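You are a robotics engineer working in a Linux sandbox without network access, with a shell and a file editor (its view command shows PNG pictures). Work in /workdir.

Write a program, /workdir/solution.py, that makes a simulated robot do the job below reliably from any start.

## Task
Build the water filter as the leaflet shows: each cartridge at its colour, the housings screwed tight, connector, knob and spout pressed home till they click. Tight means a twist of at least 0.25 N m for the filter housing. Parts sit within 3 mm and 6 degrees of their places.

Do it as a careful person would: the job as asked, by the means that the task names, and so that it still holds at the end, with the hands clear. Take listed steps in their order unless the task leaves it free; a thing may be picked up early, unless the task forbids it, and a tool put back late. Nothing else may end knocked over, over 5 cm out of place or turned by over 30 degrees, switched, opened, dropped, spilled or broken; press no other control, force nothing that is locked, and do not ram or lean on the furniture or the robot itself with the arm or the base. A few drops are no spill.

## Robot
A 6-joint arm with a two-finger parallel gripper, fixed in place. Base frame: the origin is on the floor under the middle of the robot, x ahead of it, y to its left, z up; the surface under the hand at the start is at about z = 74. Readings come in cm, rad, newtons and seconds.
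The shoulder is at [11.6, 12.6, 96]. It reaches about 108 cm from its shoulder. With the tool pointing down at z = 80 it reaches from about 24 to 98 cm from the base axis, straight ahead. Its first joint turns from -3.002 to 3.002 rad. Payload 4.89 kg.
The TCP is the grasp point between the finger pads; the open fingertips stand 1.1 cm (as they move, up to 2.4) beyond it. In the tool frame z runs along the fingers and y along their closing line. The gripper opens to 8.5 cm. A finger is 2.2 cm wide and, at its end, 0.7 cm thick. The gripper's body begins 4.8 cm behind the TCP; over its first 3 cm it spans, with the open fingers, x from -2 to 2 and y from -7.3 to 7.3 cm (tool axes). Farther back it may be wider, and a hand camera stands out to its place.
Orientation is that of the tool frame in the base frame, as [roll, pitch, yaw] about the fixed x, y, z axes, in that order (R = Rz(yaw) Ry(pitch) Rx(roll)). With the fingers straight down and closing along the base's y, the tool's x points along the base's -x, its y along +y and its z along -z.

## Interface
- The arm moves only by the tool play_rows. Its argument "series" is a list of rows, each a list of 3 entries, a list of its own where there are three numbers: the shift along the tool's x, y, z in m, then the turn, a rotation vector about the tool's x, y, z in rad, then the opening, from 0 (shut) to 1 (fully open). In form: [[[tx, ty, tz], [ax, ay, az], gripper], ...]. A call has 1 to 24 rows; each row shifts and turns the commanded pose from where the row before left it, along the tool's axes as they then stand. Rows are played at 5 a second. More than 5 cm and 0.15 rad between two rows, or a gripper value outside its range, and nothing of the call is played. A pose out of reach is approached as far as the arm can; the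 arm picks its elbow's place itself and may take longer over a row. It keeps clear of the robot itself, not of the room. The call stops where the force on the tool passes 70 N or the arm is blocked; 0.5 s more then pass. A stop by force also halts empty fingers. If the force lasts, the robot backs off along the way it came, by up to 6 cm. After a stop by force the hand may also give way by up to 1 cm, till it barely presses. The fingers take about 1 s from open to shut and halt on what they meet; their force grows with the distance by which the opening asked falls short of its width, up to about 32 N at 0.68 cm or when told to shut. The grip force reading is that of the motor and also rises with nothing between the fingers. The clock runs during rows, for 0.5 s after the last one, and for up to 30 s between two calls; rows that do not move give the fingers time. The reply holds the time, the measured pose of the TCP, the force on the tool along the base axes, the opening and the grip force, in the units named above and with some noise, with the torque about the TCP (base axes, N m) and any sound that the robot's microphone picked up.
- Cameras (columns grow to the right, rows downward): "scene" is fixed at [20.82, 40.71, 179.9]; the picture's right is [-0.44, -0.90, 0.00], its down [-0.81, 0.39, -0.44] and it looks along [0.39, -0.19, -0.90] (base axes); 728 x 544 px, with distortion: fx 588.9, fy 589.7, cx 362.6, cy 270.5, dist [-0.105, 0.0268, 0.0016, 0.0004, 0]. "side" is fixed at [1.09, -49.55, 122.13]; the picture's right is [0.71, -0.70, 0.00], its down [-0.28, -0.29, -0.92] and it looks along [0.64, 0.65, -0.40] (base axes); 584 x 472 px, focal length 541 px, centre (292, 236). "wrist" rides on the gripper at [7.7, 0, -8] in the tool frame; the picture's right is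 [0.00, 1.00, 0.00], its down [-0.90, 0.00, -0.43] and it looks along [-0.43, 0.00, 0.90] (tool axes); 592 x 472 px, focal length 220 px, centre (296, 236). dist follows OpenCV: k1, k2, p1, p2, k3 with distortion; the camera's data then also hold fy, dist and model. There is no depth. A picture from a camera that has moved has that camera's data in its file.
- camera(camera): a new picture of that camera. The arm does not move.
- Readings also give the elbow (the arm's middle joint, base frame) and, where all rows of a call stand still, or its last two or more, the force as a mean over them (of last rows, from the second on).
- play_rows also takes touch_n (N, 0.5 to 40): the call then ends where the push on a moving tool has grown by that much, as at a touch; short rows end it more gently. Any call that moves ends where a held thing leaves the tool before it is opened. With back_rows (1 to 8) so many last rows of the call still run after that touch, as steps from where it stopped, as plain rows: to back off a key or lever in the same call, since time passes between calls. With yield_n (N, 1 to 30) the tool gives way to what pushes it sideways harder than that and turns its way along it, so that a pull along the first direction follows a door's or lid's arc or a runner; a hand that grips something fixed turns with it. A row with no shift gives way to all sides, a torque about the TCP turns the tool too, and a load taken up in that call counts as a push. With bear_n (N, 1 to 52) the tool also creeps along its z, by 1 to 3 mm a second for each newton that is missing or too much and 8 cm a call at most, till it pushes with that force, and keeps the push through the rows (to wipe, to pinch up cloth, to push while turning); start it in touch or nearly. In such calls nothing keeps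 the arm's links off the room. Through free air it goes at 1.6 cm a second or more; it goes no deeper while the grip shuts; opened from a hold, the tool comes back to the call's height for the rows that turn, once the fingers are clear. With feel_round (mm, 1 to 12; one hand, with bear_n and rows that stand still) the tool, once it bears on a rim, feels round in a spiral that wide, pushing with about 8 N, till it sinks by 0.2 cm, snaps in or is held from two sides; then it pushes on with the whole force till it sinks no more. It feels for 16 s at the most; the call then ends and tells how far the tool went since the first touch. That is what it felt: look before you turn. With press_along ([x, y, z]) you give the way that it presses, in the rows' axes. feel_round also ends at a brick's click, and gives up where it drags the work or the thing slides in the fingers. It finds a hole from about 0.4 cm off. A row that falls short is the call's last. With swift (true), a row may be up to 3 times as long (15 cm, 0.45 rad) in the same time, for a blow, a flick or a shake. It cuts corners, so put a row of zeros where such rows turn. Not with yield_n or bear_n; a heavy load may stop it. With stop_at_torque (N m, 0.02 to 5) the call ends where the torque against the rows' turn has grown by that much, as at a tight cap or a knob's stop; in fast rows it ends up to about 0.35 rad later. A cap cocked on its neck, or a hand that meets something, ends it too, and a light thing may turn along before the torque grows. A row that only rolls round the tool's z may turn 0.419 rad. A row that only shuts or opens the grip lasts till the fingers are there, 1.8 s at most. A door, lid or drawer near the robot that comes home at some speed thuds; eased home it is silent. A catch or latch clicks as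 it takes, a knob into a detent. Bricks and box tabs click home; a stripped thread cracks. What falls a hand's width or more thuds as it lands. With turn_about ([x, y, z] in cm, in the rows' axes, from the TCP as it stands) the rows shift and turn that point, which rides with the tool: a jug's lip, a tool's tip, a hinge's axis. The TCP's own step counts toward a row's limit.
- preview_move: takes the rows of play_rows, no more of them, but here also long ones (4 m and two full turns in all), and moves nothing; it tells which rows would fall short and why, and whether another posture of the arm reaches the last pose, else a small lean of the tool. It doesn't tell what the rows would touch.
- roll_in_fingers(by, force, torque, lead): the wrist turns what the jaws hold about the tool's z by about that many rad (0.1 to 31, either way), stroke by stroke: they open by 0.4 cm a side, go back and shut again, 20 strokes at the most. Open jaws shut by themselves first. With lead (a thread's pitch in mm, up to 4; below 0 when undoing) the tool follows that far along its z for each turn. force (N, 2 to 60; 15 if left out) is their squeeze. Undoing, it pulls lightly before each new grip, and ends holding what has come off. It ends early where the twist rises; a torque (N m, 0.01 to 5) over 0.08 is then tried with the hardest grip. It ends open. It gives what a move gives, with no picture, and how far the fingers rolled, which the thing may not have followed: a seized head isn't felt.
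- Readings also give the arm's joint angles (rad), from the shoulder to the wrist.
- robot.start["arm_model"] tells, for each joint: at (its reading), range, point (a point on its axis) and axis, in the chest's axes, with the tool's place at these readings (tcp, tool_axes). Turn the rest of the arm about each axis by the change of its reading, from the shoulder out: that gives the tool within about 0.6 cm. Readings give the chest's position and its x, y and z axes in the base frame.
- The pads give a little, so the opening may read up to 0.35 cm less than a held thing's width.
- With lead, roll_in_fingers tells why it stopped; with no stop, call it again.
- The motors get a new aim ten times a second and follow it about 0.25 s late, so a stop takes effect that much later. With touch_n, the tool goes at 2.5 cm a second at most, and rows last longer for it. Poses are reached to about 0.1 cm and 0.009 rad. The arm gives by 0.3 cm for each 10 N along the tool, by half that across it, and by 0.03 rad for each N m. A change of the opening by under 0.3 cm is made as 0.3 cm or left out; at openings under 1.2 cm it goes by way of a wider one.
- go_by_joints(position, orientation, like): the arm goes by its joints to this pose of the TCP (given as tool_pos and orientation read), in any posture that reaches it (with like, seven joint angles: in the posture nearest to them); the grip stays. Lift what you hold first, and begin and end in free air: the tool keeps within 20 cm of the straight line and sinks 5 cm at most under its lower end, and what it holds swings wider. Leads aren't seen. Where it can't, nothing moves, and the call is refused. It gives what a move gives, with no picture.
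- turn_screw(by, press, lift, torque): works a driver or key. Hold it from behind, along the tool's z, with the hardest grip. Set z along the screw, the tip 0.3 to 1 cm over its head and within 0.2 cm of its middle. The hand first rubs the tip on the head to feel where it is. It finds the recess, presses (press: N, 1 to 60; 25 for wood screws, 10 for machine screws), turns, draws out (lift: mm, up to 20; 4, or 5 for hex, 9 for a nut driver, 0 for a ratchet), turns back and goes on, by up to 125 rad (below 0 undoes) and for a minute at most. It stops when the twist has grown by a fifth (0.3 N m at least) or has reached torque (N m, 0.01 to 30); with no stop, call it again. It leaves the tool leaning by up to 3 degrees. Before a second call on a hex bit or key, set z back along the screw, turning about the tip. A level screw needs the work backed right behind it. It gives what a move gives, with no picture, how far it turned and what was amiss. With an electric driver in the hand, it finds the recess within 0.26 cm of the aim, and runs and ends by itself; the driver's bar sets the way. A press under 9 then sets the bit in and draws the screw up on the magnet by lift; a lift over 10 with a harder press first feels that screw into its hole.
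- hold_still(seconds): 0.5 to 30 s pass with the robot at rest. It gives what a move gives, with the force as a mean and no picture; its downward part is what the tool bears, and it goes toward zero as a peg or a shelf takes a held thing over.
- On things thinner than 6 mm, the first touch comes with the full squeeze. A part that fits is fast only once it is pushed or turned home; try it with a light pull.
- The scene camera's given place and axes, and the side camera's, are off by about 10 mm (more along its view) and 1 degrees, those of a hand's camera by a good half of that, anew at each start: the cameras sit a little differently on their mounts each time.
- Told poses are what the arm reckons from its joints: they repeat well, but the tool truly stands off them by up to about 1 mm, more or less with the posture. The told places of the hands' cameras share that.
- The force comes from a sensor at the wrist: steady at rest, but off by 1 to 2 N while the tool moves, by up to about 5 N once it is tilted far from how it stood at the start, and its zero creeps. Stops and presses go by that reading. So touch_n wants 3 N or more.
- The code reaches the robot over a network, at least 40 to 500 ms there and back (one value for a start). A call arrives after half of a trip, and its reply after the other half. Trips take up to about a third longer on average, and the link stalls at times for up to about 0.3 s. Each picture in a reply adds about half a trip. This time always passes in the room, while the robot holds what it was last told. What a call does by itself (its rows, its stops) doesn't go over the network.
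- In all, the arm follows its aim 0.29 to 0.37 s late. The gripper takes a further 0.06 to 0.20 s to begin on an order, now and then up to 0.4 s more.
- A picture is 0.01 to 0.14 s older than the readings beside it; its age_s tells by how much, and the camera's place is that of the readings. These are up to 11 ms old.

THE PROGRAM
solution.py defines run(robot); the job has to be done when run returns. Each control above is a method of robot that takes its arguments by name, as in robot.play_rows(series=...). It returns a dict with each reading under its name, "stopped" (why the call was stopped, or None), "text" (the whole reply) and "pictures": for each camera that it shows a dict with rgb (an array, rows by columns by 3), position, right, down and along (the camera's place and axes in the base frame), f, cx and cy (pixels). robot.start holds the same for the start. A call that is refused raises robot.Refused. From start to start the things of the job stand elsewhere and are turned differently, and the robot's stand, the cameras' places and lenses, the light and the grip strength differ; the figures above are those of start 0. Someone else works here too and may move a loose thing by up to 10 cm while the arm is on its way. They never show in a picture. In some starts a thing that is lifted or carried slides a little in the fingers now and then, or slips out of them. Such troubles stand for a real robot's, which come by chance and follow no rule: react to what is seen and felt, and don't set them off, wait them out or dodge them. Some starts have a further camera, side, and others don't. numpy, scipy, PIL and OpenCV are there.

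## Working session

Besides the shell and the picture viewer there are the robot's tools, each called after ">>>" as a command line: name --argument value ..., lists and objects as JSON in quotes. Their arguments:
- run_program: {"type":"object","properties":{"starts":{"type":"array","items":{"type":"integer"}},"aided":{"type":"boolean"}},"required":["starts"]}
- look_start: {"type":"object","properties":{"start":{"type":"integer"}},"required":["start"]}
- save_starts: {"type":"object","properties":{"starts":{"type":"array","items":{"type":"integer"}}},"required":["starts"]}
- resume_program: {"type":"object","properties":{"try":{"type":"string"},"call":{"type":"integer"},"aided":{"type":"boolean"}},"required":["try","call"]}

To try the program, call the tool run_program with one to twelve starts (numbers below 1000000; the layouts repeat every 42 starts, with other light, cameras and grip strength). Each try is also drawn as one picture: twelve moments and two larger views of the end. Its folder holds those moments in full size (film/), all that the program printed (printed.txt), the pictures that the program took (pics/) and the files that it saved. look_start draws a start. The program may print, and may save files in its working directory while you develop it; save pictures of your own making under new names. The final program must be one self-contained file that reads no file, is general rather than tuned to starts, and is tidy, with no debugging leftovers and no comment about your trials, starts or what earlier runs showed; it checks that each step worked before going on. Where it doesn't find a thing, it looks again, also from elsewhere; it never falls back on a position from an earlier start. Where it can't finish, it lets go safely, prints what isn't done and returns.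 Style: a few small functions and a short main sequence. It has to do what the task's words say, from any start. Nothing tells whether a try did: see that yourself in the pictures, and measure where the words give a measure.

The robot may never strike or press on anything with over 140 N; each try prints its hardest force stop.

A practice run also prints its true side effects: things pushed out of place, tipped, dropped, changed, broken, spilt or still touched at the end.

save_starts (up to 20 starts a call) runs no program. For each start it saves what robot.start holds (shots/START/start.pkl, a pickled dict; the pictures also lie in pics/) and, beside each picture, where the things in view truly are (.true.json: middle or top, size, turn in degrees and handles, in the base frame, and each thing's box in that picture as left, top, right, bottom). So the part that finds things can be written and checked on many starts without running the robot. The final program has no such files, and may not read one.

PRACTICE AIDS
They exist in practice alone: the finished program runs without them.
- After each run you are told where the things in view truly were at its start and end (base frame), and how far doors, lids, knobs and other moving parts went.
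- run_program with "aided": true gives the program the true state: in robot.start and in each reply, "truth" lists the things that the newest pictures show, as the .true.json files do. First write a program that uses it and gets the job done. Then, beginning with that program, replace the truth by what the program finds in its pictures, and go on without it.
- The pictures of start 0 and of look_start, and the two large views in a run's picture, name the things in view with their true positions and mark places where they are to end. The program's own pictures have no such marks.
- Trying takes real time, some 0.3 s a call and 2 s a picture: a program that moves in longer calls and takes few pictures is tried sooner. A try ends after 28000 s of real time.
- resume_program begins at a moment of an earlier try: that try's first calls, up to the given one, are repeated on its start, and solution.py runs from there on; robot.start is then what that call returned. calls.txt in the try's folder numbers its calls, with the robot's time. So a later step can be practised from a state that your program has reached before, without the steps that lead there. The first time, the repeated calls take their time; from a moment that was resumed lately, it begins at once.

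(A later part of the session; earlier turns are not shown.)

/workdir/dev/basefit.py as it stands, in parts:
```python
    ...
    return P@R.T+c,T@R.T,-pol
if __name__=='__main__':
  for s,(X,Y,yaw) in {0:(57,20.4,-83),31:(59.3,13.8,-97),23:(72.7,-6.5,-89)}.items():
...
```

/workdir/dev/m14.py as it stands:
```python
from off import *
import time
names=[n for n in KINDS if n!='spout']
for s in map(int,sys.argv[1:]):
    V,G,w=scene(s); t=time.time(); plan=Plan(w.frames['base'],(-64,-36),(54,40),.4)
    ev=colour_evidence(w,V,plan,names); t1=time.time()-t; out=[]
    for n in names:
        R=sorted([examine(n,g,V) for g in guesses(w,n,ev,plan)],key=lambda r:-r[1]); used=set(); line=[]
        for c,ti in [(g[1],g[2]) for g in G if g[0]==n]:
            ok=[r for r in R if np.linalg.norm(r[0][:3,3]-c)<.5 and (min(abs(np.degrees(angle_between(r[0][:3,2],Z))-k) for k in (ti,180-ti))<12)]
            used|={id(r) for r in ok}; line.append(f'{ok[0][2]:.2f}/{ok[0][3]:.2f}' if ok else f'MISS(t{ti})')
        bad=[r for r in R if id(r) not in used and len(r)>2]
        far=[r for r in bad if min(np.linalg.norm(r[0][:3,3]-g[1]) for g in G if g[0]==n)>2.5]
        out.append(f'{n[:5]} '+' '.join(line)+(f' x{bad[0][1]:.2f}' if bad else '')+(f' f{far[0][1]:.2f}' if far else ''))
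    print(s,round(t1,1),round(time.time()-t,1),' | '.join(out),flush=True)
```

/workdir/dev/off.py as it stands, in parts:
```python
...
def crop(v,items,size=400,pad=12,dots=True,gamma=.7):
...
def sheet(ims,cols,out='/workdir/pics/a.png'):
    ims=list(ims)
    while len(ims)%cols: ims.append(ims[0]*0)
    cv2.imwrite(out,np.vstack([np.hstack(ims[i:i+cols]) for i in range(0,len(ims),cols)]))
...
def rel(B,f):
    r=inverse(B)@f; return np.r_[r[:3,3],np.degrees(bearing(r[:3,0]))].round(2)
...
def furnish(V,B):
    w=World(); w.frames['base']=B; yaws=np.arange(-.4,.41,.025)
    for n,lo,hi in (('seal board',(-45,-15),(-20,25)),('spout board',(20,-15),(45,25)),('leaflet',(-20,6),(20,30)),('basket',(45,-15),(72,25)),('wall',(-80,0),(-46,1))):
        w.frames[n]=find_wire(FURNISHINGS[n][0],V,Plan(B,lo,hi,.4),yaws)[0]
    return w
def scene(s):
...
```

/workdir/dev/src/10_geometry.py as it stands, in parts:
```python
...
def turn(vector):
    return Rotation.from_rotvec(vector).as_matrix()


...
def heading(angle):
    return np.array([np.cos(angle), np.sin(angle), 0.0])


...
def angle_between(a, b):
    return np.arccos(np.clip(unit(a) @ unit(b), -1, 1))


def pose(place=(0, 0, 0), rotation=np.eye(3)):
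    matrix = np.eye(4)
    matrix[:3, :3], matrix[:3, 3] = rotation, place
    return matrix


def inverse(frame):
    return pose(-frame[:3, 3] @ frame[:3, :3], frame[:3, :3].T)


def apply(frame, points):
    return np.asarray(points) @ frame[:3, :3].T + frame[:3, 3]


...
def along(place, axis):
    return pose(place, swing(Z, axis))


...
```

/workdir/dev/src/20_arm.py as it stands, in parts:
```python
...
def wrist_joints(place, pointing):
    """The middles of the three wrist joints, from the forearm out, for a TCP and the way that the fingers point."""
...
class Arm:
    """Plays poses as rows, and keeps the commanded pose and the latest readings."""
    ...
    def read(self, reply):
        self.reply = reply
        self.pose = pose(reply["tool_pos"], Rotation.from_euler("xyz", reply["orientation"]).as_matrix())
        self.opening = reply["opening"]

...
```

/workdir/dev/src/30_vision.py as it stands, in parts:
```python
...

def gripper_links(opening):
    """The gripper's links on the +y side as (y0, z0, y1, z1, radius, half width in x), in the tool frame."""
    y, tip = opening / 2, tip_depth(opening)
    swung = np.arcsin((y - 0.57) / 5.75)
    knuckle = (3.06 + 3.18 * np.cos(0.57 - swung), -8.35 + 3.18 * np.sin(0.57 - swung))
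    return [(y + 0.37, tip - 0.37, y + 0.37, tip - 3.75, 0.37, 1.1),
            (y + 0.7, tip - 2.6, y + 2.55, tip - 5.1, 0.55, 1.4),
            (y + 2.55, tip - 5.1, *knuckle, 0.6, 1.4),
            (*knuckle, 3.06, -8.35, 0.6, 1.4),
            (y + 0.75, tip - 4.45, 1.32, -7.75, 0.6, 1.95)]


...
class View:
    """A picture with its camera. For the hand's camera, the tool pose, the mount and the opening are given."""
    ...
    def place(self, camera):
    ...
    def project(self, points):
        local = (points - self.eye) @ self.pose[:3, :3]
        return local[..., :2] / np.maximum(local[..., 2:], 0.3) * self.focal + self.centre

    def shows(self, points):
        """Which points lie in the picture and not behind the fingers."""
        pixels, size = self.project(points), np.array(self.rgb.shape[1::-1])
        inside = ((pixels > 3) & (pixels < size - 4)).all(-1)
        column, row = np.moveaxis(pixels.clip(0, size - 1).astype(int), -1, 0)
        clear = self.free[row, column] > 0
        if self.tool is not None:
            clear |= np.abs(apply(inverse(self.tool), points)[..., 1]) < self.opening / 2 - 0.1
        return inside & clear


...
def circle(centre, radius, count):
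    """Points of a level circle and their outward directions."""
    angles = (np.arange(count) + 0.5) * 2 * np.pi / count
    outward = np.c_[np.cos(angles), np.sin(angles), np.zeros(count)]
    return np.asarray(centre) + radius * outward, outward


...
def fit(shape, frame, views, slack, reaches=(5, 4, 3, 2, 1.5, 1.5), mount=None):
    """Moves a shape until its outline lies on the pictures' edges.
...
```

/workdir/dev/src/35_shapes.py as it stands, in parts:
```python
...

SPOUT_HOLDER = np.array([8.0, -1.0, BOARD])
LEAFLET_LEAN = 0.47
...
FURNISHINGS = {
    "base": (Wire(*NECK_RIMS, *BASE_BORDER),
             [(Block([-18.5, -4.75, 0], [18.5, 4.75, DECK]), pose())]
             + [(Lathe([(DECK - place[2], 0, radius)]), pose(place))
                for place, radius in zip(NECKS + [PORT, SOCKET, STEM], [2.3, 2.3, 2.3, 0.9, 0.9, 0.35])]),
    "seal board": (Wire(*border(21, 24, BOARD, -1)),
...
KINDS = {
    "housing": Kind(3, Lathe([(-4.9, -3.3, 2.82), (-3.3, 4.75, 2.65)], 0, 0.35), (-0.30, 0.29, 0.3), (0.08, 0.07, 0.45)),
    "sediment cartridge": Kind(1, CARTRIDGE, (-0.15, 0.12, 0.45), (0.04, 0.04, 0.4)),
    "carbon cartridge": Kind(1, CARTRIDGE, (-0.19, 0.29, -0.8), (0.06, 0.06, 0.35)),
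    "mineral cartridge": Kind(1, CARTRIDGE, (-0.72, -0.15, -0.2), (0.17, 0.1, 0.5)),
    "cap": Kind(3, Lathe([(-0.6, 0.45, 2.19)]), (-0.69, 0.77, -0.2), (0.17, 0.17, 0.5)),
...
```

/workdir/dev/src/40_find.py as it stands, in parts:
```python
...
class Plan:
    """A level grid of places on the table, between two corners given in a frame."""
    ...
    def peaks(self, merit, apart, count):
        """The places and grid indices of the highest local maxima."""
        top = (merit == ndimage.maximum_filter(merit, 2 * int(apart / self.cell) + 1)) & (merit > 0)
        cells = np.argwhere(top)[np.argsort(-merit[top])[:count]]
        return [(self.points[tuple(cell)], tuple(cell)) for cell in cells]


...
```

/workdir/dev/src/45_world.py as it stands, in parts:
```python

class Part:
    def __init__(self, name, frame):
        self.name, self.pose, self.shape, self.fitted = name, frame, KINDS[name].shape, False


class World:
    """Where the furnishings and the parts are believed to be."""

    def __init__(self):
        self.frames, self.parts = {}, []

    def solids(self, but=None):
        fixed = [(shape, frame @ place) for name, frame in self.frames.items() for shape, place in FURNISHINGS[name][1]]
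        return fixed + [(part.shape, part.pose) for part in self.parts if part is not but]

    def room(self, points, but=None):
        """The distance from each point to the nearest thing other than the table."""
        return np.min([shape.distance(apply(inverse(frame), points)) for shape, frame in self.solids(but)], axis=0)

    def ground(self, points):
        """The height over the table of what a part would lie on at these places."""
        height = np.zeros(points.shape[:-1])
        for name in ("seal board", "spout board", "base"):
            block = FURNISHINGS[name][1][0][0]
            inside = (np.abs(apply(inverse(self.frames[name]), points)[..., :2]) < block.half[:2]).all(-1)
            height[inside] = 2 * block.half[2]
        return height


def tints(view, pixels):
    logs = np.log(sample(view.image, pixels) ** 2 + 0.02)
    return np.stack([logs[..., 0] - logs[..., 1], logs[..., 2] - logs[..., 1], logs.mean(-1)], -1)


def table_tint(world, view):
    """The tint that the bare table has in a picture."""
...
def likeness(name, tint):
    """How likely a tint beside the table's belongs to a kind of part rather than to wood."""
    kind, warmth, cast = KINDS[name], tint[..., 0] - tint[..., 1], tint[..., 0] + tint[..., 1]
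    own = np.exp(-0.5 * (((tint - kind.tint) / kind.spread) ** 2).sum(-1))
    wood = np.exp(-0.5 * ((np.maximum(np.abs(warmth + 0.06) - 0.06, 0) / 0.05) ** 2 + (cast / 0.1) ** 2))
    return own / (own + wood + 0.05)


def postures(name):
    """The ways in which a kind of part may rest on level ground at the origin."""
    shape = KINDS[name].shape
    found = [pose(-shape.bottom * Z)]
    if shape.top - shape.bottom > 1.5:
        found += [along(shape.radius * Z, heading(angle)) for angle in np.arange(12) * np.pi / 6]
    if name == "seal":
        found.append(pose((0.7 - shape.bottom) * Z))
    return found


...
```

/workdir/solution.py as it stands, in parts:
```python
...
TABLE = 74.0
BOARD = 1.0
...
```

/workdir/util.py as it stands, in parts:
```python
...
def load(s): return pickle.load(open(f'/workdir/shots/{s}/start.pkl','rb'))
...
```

View /workdir/pics/a.png

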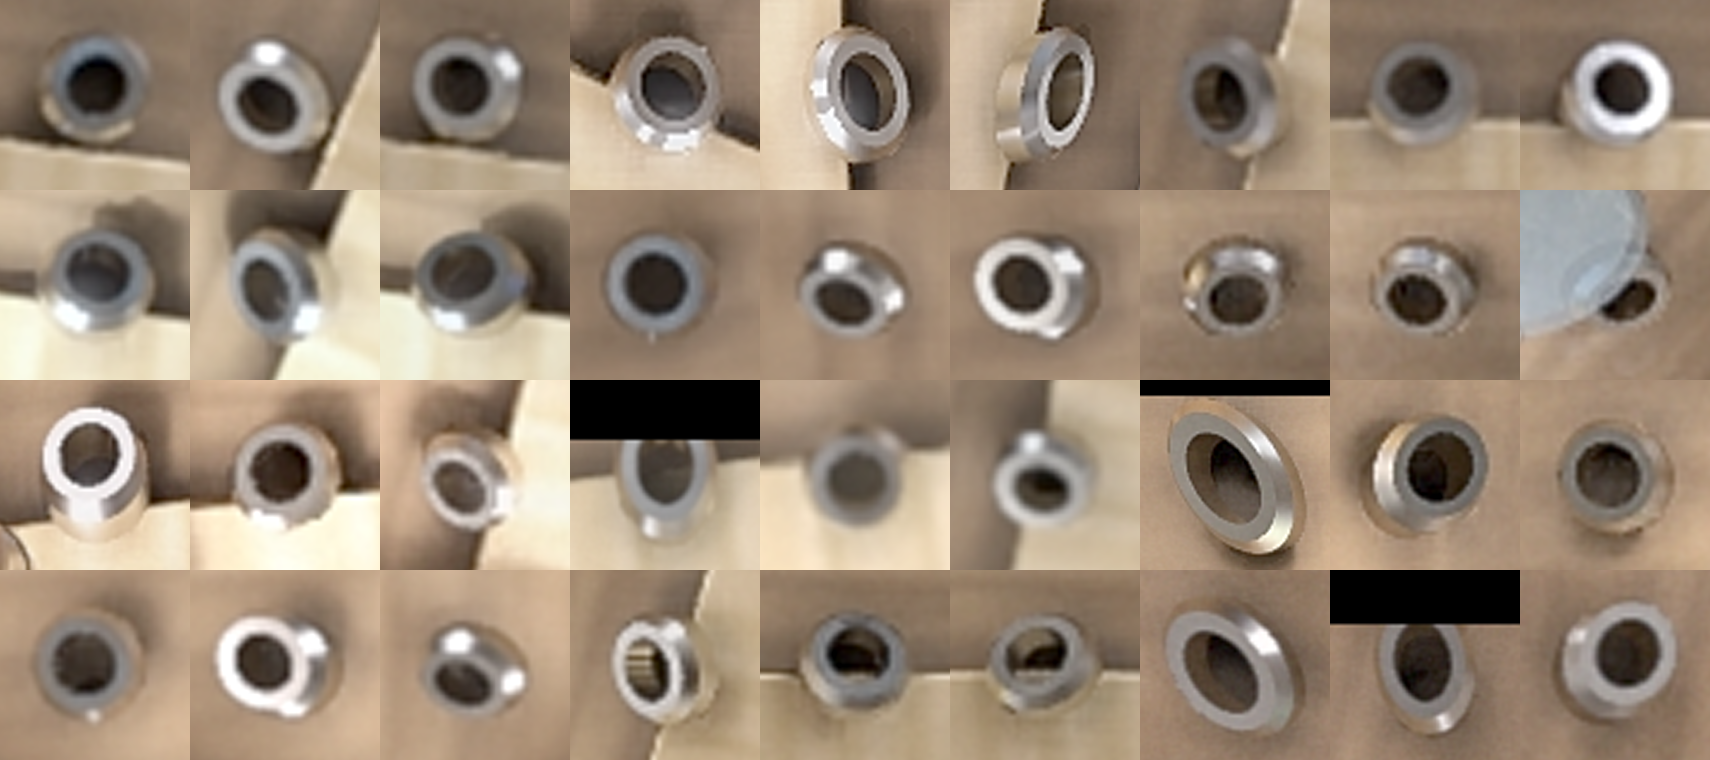

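```bash
cd /workdir/dev && python3 - <<'E'
s=open('src/45_world.py').read()
s=s[:s.index('def postures(name):')]
s=s.replace('''            height[inside] = 2 * block.half[2]
        return height''','''            height[inside] = 2 * block.half[2]
        racked = (np.abs(apply(inverse(self.frames["seal board"]), points)[..., :2] - [0, -8]) < [10.5, 3.2]).all(-1)
        return height + 0.7 * racked''')
s+='''def postures(shape):
    """The ways in which a part may rest at the origin, in groups: on an end, on its side, leaning on an edge."""
    slim = shape.top - shape.bottom > 2 * shape.radius
    groups = [[pose(-shape.bottom * Z)], [along(shape.radius * Z, heading(angle)) for angle in np.arange(16) * np.pi / 16]]
    lift = 0.42 * shape.radius - 0.9 * shape.bottom
    return groups if slim else groups + [[pose(lift * Z, turn(0.43 * heading(angle))) for angle in np.arange(8) * np.pi / 4]]


LEVELS = np.array([0.3, 0.9, 1.4, 2.0, 2.8, 4.0, 6.0, 8.0])


def colour_evidence(world, views, plan, names):
    """For each kind, how much the places at each level over the ground look like it from all sides."""
    ground = plan.points + world.ground(plan.points)[..., None] * Z
    evidence = np.zeros((len(names), len(LEVELS), *plan.shape), np.float32)
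    for index, level in enumerate(LEVELS):
        points, total, count = ground + level * Z, evidence[:, index], np.full(plan.shape, 0.1)
        for view in views:
            distance = np.linalg.norm(points - view.eye, axis=2)
            seen = view.shows(points) & (distance < 2 * (view.eye[2] - TABLE))
            weight = (25 / np.maximum(distance[seen], 20)) ** 2
            tint = tints(view, view.project(points[seen])) - view.table
            count[seen] += weight
            total[:, seen] += [weight * likeness(name, tint) for name in names]
        total /= count
    return dict(zip(names, evidence))


def template_merit(shape, rest, evidence, cell):
    """For each place: the evidence inside the upper half of a part that rests there, less that around it."""
    steps = np.arange(-16, 17) * cell
    levels = np.flatnonzero(LEVELS > 0.7 * rest[2, 3])
    z, y, x = np.meshgrid(LEVELS[levels], steps, steps, indexing="ij")
    distance = shape.distance(apply(inverse(rest), np.stack([x, y, z], -1)))
    inside = distance < 0
    used = np.flatnonzero(inside.any((1, 2)))
    gap = np.array([ndimage.distance_transform_edt(~inside[k]) * cell for k in used])
    around = (gap > 0.5) & (gap < 1.3)
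    kernels = inside[used] / inside.sum() - 0.8 * around / around.sum()
    return sum(cv2.filter2D(evidence[level], -1, kernel, borderType=cv2.BORDER_REPLICATE) for level, kernel in zip(levels[used], kernels))


def guesses(world, name, evidence, plan):
    """Poses at which the colours speak for a part."""
    kind, found = KINDS[name], []
    ground = plan.points + world.ground(plan.points)[..., None] * Z
    vacant = world.room(ground + 1.5 * Z) > 0
    for rests in postures(kind.shape):
        merit = np.array([template_merit(kind.shape, rest, evidence, plan.cell) for rest in rests])
        for _, (row, column) in plan.peaks(merit.max(0) * vacant - 0.08, 1.5, kind.count + 2):
            for rest in [rests[k] for k in np.argsort(-merit[:, row, column])[:2]]:
                frame = pose(ground[row, column], plan.frame[:3, :3]) @ rest
                found += [frame, frame @ pose(rotation=turn(np.pi * X))][:2 if len(kind.shape.pieces) > 1 else 1]
    return found


def near_views(views, place, count=5):
    seen = [view for view in views if view.shows(place[None])[0]]
    return sorted(seen, key=lambda view: np.linalg.norm(view.eye - place))[:count]


def colour_match(name, frame, views):
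    points = apply(frame, KINDS[name].shape.core)
    seen = [likeness(name, tints(view, view.project(points[view.shows(points)])) - view.table) for view in views]
    return np.concatenate(seen).mean() if sum(map(len, seen)) else 0.0


def examine(name, guess, views):
    """Fits a part near a guess. Returns the pose and how well edges and colours bear it out."""
    views = near_views(views, guess[:3, 3])
    if not views:
        return guess, 0.0
    frame, match, _ = fit(KINDS[name].shape, guess, views, [0.7, 0.7, 0.4, 0.2, 0.2, 0.2], (6, 5, 4, 3, 2, 1.5))
    return frame, match * np.sqrt(colour_match(name, frame, views)), match, colour_match(name, frame, views)
'''
open('src/45_world.py','w').write(s)
E
sed -i 's/guesses(w,n,ev,plan)/guesses(w,n,ev[n],plan)/' m14.py
cat > par.sh <<'E'
#!/bin/bash
export OMP_NUM_THREADS=1 OPENBLAS_NUM_THREADS=1; p=$1; shift; n=$(( ($#+1)/2 ))
python3 $p "${@:1:$n}" > /tmp/a.txt 2>&1 & python3 $p "${@:$((n+1))}" > /tmp/b.txt 2>&1; wait; cat /tmp/a.txt /tmp/b.txt
E
chmod +x par.sh; ./par.sh m14.py $(seq 126 137)
```

```text
126 1.8 9.6 housi 0.69/0.90 0.67/0.92 0.67/0.92 x0.33 f0.33 | sedim 0.82/0.72 x0.31 f0.31 | carbo 0.66/0.63 x0.17 f0.17 | miner 0.86/0.91 x0.24 f0.24 | cap 0.95/0.94 0.92/0.94 0.95/0.91 x0.74 f0.31 | seal 0.78/0.91 0.83/0.91 0.85/0.89 x0.47 f0.24 | knob 0.93/0.92 x0.49 f0.37 | conne 0.84/0.92 x0.59 f0.29 | colla 0.56/0.78 x0.53 f0.39
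127 1.6 9.2 housi 0.82/0.78 0.80/0.85 0.71/0.81 x0.32 f0.32 | sedim 0.93/0.82 x0.24 f0.24 | carbo 0.91/0.90 x0.30 f0.30 | miner 0.83/0.81 x0.20 f0.20 | cap 0.98/0.85 0.97/0.94 0.96/0.94 x0.51 f0.31 | seal 0.91/0.93 0.88/0.93 0.88/0.93 x0.71 f0.34 | knob 0.93/0.80 x0.55 f0.46 | conne MISS(t90) x0.39 f0.33 | colla 0.90/0.91 x0.50 f0.41
128 1.6 9.3 housi 0.81/0.87 0.67/0.91 0.64/0.91 x0.28 f0.28 | sedim 0.75/0.67 x0.20 f0.20 | carbo 0.71/0.63 x0.16 f0.16 | miner 0.88/0.89 x0.19 f0.19 | cap 0.94/0.94 0.92/0.93 0.88/0.65 x0.38 f0.18 | seal 0.81/0.86 0.72/0.77 0.88/0.90 x0.51 f0.29 | knob 0.90/0.92 x0.52 f0.38 | conne 0.75/0.90 x0.43 f0.28 | colla 0.74/0.91 x0.50 f0.34
129 1.6 9.0 housi 0.75/0.93 0.61/0.91 0.74/0.82 x0.47 f0.26 | sedim 0.80/0.70 x0.28 f0.28 | carbo 0.88/0.76 x0.22 f0.22 | miner 0.81/0.86 x0.22 f0.22 | cap 0.91/0.93 0.97/0.95 0.94/0.92 x0.36 f0.33 | seal 0.80/0.91 0.76/0.91 0.76/0.87 x0.54 f0.23 | knob 0.87/0.84 x0.46 f0.46 | conne 0.80/0.82 x0.52 f0.26 | colla 0.77/0.92 x0.51 f0.38
130 1.6 8.8 housi 0.69/0.91 0.69/0.88 0.47/0.90 x0.32 f0.27 | sedim 0.92/0.92 x0.29 f0.29 | carbo 0.92/0.87 x0.25 f0.25 | miner 0.87/0.93 x0.25 f0.25 | cap 0.95/0.94 0.92/0.92 0.96/0.94 x0.66 f0.27 | seal 0.90/0.93 0.89/0.92 0.85/0.91 x0.64 f0.27 | knob 0.90/0.92 x0.53 f0.39 | conne 0.71/0.72 x0.40 f0.32 | colla MISS(t0) x0.70 f0.43
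131 1.5 8.8 housi 0.56/0.70 0.76/0.92 0.56/0.68 x0.36 f0.31 | sedim 0.87/0.83 x0.31 f0.31 | carbo 0.97/0.79 x0.21 f0.21 | miner 0.87/0.90 x0.29 f0.29 | cap 0.98/0.93 0.95/0.94 0.95/0.94 x0.30 f0.28 | seal 0.86/0.92 0.88/0.90 0.86/0.88 x0.66 f0.28 | knob 0.87/0.84 x0.55 f0.40 | conne MISS(t90) x0.40 f0.40 | colla 0.83/0.64 x0.45 f0.45
132 1.7 9.5 housi 0.80/0.93 0.70/0.88 0.65/0.69 x0.26 f0.26 | sedim 0.79/0.76 x0.18 f0.06 | carbo 0.86/0.81 x0.23 f0.23 | miner 0.90/0.89 x0.25 f0.25 | cap 0.96/0.94 0.94/0.94 0.89/0.82 x0.42 f0.25 | seal 0.91/0.94 0.71/0.75 0.85/0.93 x0.49 f0.31 | knob 0.91/0.86 x0.55 f0.39 | conne 0.83/0.89 x0.55 f0.31 | colla 0.83/0.77 x0.52 f0.44
133 1.6 9.2 housi 0.63/0.91 0.61/0.85 0.57/0.84 x0.37 f0.23 | sedim 0.73/0.89 x0.16 f0.16 | carbo 0.74/0.88 x0.17 f0.17 | miner 0.72/0.92 x0.18 f0.18 | cap 0.78/0.95 0.91/0.93 0.94/0.94 x0.71 f0.32 | seal 0.82/0.93 0.77/0.84 0.90/0.92 x0.47 f0.24 | knob 0.87/0.92 x0.49 f0.29 | conne 0.77/0.94 x0.49 f0.26 | colla 0.72/0.91 x0.41 f0.37
134 1.6 9.5 housi 0.76/0.89 0.77/0.93 0.80/0.92 x0.33 f0.33 | sedim 0.87/0.78 x0.24 f0.24 | carbo 0.89/0.77 x0.23 f0.23 | miner 0.91/0.90 x0.32 | cap 0.79/0.76 0.92/0.91 0.69/0.61 x0.39 f0.34 | seal 0.78/0.85 0.90/0.89 0.82/0.82 x0.52 f0.31 | knob 0.94/0.90 x0.51 f0.46 | conne 0.86/0.92 x0.56 f0.38 | colla 0.84/0.93 x0.53 f0.44
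135 1.7 9.2 housi 0.47/0.89 0.52/0.90 0.63/0.85 x0.45 f0.21 | sedim 0.88/0.50 x0.22 f0.22 | carbo 0.78/0.74 x0.26 f0.26 | miner 0.84/0.90 x0.22 f0.22 | cap 0.93/0.42 0.97/0.93 0.97/0.93 x0.48 f0.27 | seal 0.80/0.86 0.70/0.79 0.86/0.90 x0.59 f0.28 | knob 0.90/0.90 x0.53 f0.40 | conne 0.81/0.91 x0.46 f0.27 | colla 0.75/0.87 x0.55 f0.41
136 1.6 8.9 housi 0.88/0.78 0.80/0.85 0.72/0.79 x0.32 f0.32 | sedim 0.89/0.62 x0.26 f0.26 | carbo 0.96/0.80 x0.22 f0.22 | miner 0.86/0.89 x0.31 f0.31 | cap 0.95/0.94 0.97/0.94 0.77/0.75 x0.40 f0.38 | seal 0.86/0.92 0.89/0.92 0.88/0.91 x0.68 f0.30 | knob 0.95/0.90 x0.54 f0.38 | conne 0.84/0.88 x0.61 f0.37 | colla 0.80/0.87 x0.56 f0.36
137 1.5 8.8 housi 0.77/0.94 0.75/0.91 0.67/0.92 x0.38 f0.33 | sedim 0.76/0.87 x0.23 f0.23 | carbo 0.90/0.82 x0.20 f0.20 | miner 0.83/0.90 x0.31 f0.31 | cap 0.56/0.93 0.94/0.93 0.81/0.76 x0.54 f0.35 | seal 0.87/0.92 0.87/0.92 0.89/0.90 x0.55 f0.31 | knob 0.89/0.94 x0.52 f0.34 | conne 0.81/0.90 x0.56 f0.38 | colla 0.82/0.94 x0.53 f0.41
```

```bash
cd /workdir/dev && python3 - <<'E'
s=open('src/45_world.py').read()
s=s[:s.index('def examine(name')]
s=s.replace('''class Part:
    def __init__(self, name, frame):
        self.name, self.pose, self.shape, self.fitted = name, frame, KINDS[name].shape, False
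''','''class Part:
    """A part with its pose, and how well the pictures bore that out."""

    def __init__(self, name, frame, score=0.0):
        self.name, self.shape, self.pose, self.score = name, KINDS[name].shape, frame, score
        self.fitted = False

    @property
    def place(self):
        return self.pose[:3, 3]

    @property
    def axis(self):
        return self.pose[:3, 2]
''')
s+='''def examine(name, guess, views, reaches=(6, 5, 4, 3, 2, 1.5)):
    """Fits a part near a guess, and scores it by edges and colours."""
    views = near_views(views, guess[:3, 3])
    if not views:
        return Part(name, guess)
    frame, match, _ = fit(KINDS[name].shape, guess, views, [0.7, 0.7, 0.4, 0.2, 0.2, 0.2], reaches)
    return Part(name, frame, match * np.sqrt(colour_match(name, frame, views)))


def polish(part, views):
    """The best of several fits that begin around a part's pose."""
    dice = np.random.default_rng(0)
    for trial in range(10):
        flip = turn(np.pi * X * (trial % 3 == 0 and len(part.shape.pieces) > 1))
        guess = pose(part.place + dice.normal(0, 0.3, 3), turn(dice.normal(0, 0.15, 3)) @ part.pose[:3, :3] @ flip)
        part = max(part, examine(part.name, guess, views), key=lambda option: option.score)
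    return part


def find_parts(world, views, plan, names):
    """The parts of some kinds that the pictures show on a plan and that the world does not hold yet, best first."""
    for view in views:
        view.table = table_tint(world, view)
    evidence, options, found = colour_evidence(world, views, plan, names), [], []
    for name in names:
        ranked = sorted((examine(name, guess, views) for guess in guesses(world, name, evidence[name], plan)), key=lambda p: -p.score)
        distinct = [part for k, part in enumerate(ranked) if all(np.linalg.norm(part.place - other.place) > 1.5 for other in ranked[:k])]
        options += [polish(part, views) for part in distinct[:KINDS[name].count + 2] if part.score > 0.2]
    for part in sorted(options, key=lambda option: -option.score):
        core = apply(part.pose, part.shape.core)
        vacant = np.mean(world.room(core) < 0) < 0.2 and not any(overlap(part, other) for other in found)
        if vacant and part.score > 0.35 and sum(other.name == part.name for other in world.parts + found) < KINDS[part.name].count:
            found.append(part)
    return found


def overlap(a, b):
    return any(np.mean(p.shape.distance(apply(inverse(p.pose) @ q.pose, q.shape.core)) < 0.1) > 0.15 for p, q in ((a, b), (b, a)))


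def find_spout(world, views):
    """Looks for the spout in its holder, turned any way."""
    for view in views:
        view.table = table_tint(world, view)
    starts = [world.frames["spout board"] @ pose(SPOUT_HOLDER, turn(yaw * Z) @ turn(0.077 * X)) for yaw in np.arange(0, 2 * np.pi, 0.2)]
    return max((examine("spout", start, views) for start in starts), key=lambda part: part.score)
'''
open('src/45_world.py','w').write(s)
E
cat > m14.py <<'E'
from off import *
import time
names=[n for n in KINDS if n!='spout']
def report(s,F,G):
    out=[]
    for n,c,ti in G:
        P=[p for p in F if p.name==n]
        ctr=lambda p: apply(p.pose,[0,-2.8,8]) if n=='spout' else p.place
        if not P: out.append(f'{n[:5]} NONE'); continue
        p=min(P,key=lambda p:np.linalg.norm(ctr(p)-c)); e=np.linalg.norm(ctr(p)-c); t=np.degrees(angle_between(p.axis,Z))
        te=min(abs(t-ti),abs(180-t-ti)) if n in('cap','seal','knob') or 'cart' in n or ti>60 else abs(t-ti)
        if e>.35 or te>7 or p.score<.55: out.append(f'{n[:5]} e{e:.1f} t{t:.0f}/{ti} s{p.score:.2f}')
    return ' | '.join(out)
if __name__=='__main__':
  for s in map(int,sys.argv[1:]):
    V,G,w=scene(s); t=time.time(); plan=Plan(w.frames['base'],(-64,-36),(54,40),.4)
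    F=find_parts(w,V,plan,names)+[find_spout(w,V)]
    print(s,round(time.time()-t,1),report(s,F,G),rel(w.frames['spout board'],F[-1].pose),flush=True)
E
./par.sh m14.py $(seq 126 137)
```

```text
126 21.7 colla e0.3 t23/0 s0.53 | spout e0.2 t4/4 s0.48 [ 8.06 -1.35  0.96  0.18]
127 20.8 conne e0.2 t163/90 s0.45 [ 7.94 -1.48  0.89  0.48]
128 21.0 spout e0.3 t4/4 s0.45 [ 7.93 -1.26  0.75  1.9 ]
129 20.6  [ 8.04 -1.43  0.99 -0.26]
130 19.2 cap e0.1 t10/0 s0.89 | colla e0.2 t10/0 s0.71 | spout e0.2 t4/4 s0.52 [ 7.93 -1.4   0.97 -0.5 ]
131 19.4 conne NONE [ 7.95 -1.49  0.99  0.68]
132 21.3 housi e0.1 t91/91 s0.55 [ 7.89 -1.46  0.95 -0.21]
133 19.2 housi e0.1 t90/91 s0.52 | spout e0.2 t4/4 s0.47 [ 7.92 -1.28  0.98 -0.61]
134 21.8 spout e0.2 t4/4 s0.48 [ 8.03 -1.35  0.95 -0.25]
135 20.2 spout e0.2 t4/4 s0.49 [ 7.99 -1.4   0.9  -0.54]
136 19.7 spout e0.2 t4/4 s0.55 [ 7.94 -1.28  1.06 -1.49]
137 18.8  [ 8.   -1.38  0.93  0.76]
```

```bash
cd /workdir/dev && cat > m15.py <<'E'
from off import *
ims=[]
for s in (127,131):
    V,G,w=scene(s); c,ti=[(g[1],g[2]) for g in G if g[0]=='connector'][0]
    R=[examine('connector',along(c,heading(a)),V) for a in np.arange(0,6.28,.3)]; r=max(R,key=lambda r:r.score)
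    plan=Plan(w.frames['base'],(-64,-36),(54,40),.4); ev=colour_evidence(w,V,plan,['connector'])['connector']
    print(r.score,r.place-c,r.axis,[( (g[:3,3]-c).round(1),g[:3,2].round(1)) for g in guesses(w,'connector',ev,plan) if np.linalg.norm(g[:3,3]-c)<3])
    for rests in postures(r.shape):
        merit = np.array([template_merit(r.shape, rest, ev, plan.cell) for rest in rests]).max(0); print([((p-c)[:2].round(0),round(merit[i],2)) for p,i in plan.peaks(merit,1.5,8)])
    ims+=[crop(v,[(r.shape,r.pose)],240,8) for v in near_views(V,c)]
sheet(ims,5)
E
python3 m15.py
```

```text
0.5802871957876149 [ 0.039  0.112 -0.025] [ 0.155  0.988 -0.005] [(array([0.2, 0.1, 1.1]), array([0., 0., 1.])), (array([0.2, 0.1, 1.1]), array([-0., -0., -1.]))]
[(array([-2., 29.]), np.float32(0.48)), (array([0., 0.]), np.float32(0.45)), (array([-13.,  42.]), np.float32(0.44)), (array([11., 47.]), np.float32(0.44)), (array([14., 63.]), np.float32(0.43)), (array([12., 62.]), np.float32(0.42)), (array([-11.,  42.]), np.float32(0.4)), (array([ 32., -16.]), np.float32(0.07))]
[(array([-1., 28.]), np.float32(0.62)), (array([-2., 30.]), np.float32(0.61)), (array([ 0., 29.]), np.float32(0.61)), (array([0., 0.]), np.float32(0.58)), (array([13., 64.]), np.float32(0.58)), (array([-13.,  42.]), np.float32(0.57)), (array([13., 62.]), np.float32(0.55)), (array([11., 47.]), np.float32(0.49))]
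0.566018441630069 [-0.047  0.013  0.028] [-0.679 -0.732 -0.058] []
[(array([-6., 52.]), np.float32(0.48)), (array([ 0., 27.]), np.float32(0.47)), (array([13., 46.]), np.float32(0.45)), (array([0., 0.]), np.float32(0.43)), (array([15., 60.]), np.float32(0.43)), (array([13., 61.]), np.float32(0.42)), (array([23., -4.]), np.float32(0.09)), (array([35., 45.]), np.float32(0.06))]
[(array([-5., 54.]), np.float32(0.63)), (array([ 2., 28.]), np.float32(0.62)), (array([ 1., 29.]), np.float32(0.61)), (array([ 0., 27.]), np.float32(0.6)), (array([-0., -0.]), np.float32(0.58)), (array([14., 61.]), np.float32(0.57)), (array([13., 46.]), np.float32(0.49)), (array([24., -5.]), np.float32(0.09))]
```

View /workdir/pics/a.png

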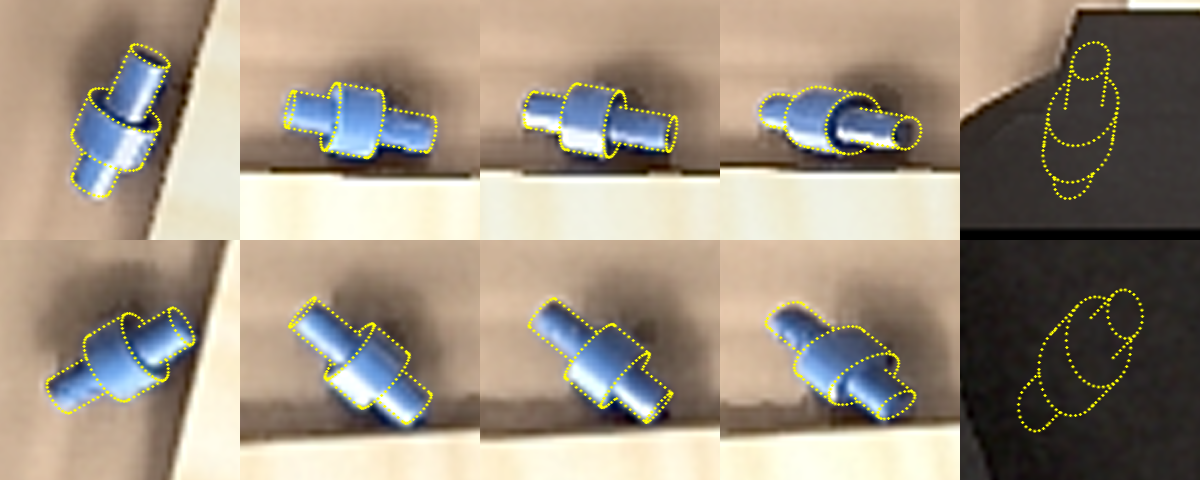

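```bash
cd /workdir/dev && python3 - <<'E'
s=open('src/45_world.py').read()
a=s.index('def find_parts'); b=s.index('def find_spout')
s=s[:a]+'''def find_parts(world, views, plan, names, least=0.35):
    """Adds to the world the missing parts of some kinds that the pictures show on a plan, and returns them."""
    for view in views:
        view.table = table_tint(world, view)
    evidence, found = colour_evidence(world, views, plan, names), []
    for name in sorted(names, key=list(KINDS).index):
        ranked = sorted((examine(name, guess, views) for guess in guesses(world, name, evidence[name], plan)), key=lambda p: -p.score)
        distinct = [part for k, part in enumerate(ranked) if all(np.linalg.norm(part.place - other.place) > 1.5 for other in ranked[:k])]
        polished = [polish(part, views) for part in distinct[:world.missing(name) + 1] if part.score > 0.2]
        for part in sorted(polished, key=lambda option: -option.score):
            if part.score > least and world.missing(name) and np.mean(world.room(apply(part.pose, part.shape.core)) < 0) < 0.15:
                world.parts.append(part)
                found.append(part)
    return found


'''+s[b:]
s=s.replace("kind.count + 2):","world.missing(name) + 2):")
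s=s.replace('''    def solids(self''','''    def missing(self, name):
        return KINDS[name].count - sum(part.name == name for part in self.parts)

    def solids(self''')
open('src/45_world.py','w').write(s)
s=open('src/30_vision.py').read()
s=s.replace('''            clear |= np.abs(apply(inverse(self.tool), points)[..., 1]) < self.opening / 2 - 0.1
''','''            clear |= np.abs(apply(inverse(self.tool), points)[..., 1]) < self.opening / 2 - 0.1
            clear &= row < self.project(apply(self.tool, PALM_EDGE))[1]
''').replace('''def gripper_links(''','''PALM_EDGE = np.array([2.0, 0.0, -4.8])


def gripper_links(''')
open('src/30_vision.py','w').write(s)
s=open('src/35_shapes.py').read().replace('[8.0, -1.0, BOARD]','[8.0, -1.35, BOARD]'); open('src/35_shapes.py','w').write(s)
E
rm /tmp/w1*.pkl; ./par.sh m14.py $(seq 126 137)
```

```text
126 16.7 colla e0.2 t10/0 s0.67 | spout e0.2 t4/4 s0.48 [ 8.07 -1.35  0.96  0.27]
127 16.9  [ 7.94 -1.45  0.89  0.34]
128 18.0 spout e0.3 t4/4 s0.48 [ 8.03 -1.26  1.   -3.36]
129 19.2  [ 8.04 -1.44  0.99 -0.19]
130 18.7 cap e0.1 t10/0 s0.89 | colla e0.2 t10/0 s0.71 | spout e0.2 t4/4 s0.51 [ 7.91 -1.41  0.96 -0.54]
131 17.7  [ 7.96 -1.49  0.99  0.76]
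132 16.5  [ 7.88 -1.46  0.94 -0.38]
133 15.6 spout e0.2 t4/4 s0.48 [ 7.93 -1.32  0.97 -0.51]
134 18.1 spout e0.2 t4/4 s0.48 [ 8.03 -1.36  0.94 -0.22]
135 18.4 spout e0.2 t3/4 s0.49 [ 8.   -1.43  0.89 -0.39]
136 19.5 spout e0.2 t4/4 s0.55 [ 7.95 -1.28  1.06 -1.47]
137 17.8  [ 8.02 -1.39  0.92  1.05]
```

```bash
cd /workdir/dev
cat > m8.py <<'E'
from off import *
ims=[]
for s in range(0,45):
    st=pickle.load(open(f'/workdir/shots/{s}/start.pkl','rb')); arm=Arm(type('R',(),{'start':st}))
    if 'side' not in st['pictures']: continue
    v=View(st['pictures']['side']); T=arm.pose
    if not v.shows(apply(T,[[0,0,-8],[0,0,-26]])).all(): continue
    c=v.project(apply(T,[3,0,-13.])); k=430/(46*v.focal[0]/np.linalg.norm(v.eye-T[:3,3])); M=np.array([[k,0,215-k*c[0]],[0,k,215-k*c[1]]])
    im=cv2.warpAffine((255*(v.rgb/255.)**.6).astype('u1'),M,(430,430),flags=cv2.INTER_CUBIC)[:,:,::-1].copy()
    kk=430/46
    for p,r in [(apply(T,[0,0,0.]),.3),(apply(T,[7.7,0,-8.]),3),(apply(T,[0,0,-12.]),4)]+[(q,6) for q in wrist_joints(T[:3,3],T[:3,2])]:
        cv2.circle(im,tuple((M@np.r_[v.project(p),1]).astype(int).tolist()),int(r*kk),(0,255,255),1)
    ims.append(im)
    if len(ims)==8: break
sheet(ims,4); print(st['arm_model'])
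E
python3 m8.py
```

```text
{'at': [0.51732, 0.2255, 0.0, 1.62734, 1.85214, 1.57062, 0.51714], 'range': [[-2.96706, 2.96706], [-1.65806, 1.95477], [0.0, 0.0], [0.03491, 2.86234], [-1.15192, 4.76475], [-2.96706, 2.96706], [-3.05433, 3.05433]], 'point': [[6.0, 0.0, 0.0], [-0.82, 11.99, 0.0], [-0.82, 11.99, 0.0], [13.92, 5.31, 41.42], [46.64, 23.93, 30.51], [40.36, 34.97, 30.51], [49.05, 39.91, 20.5]], 'axis': [[0.0, 0.0, 1.0], [-0.4945, 0.8692, 0.0], [0.0, 0.0, 0.0], [-0.4945, 0.8692, 0.0], [0.4945, -0.8692, 0.0], [-0.8692, -0.4945, 0.0007], [-0.0007, -0.0002, -1.0]], 'slides': [False, False, False, False, False, False, False], 'tcp': [49.04, 39.91, 6.3], 'tool_axes': [[-1.0, -0.0001, 0.0007], [-0.0001, 1.0, -0.0002], [-0.0007, -0.0002, -1.0]]}
```

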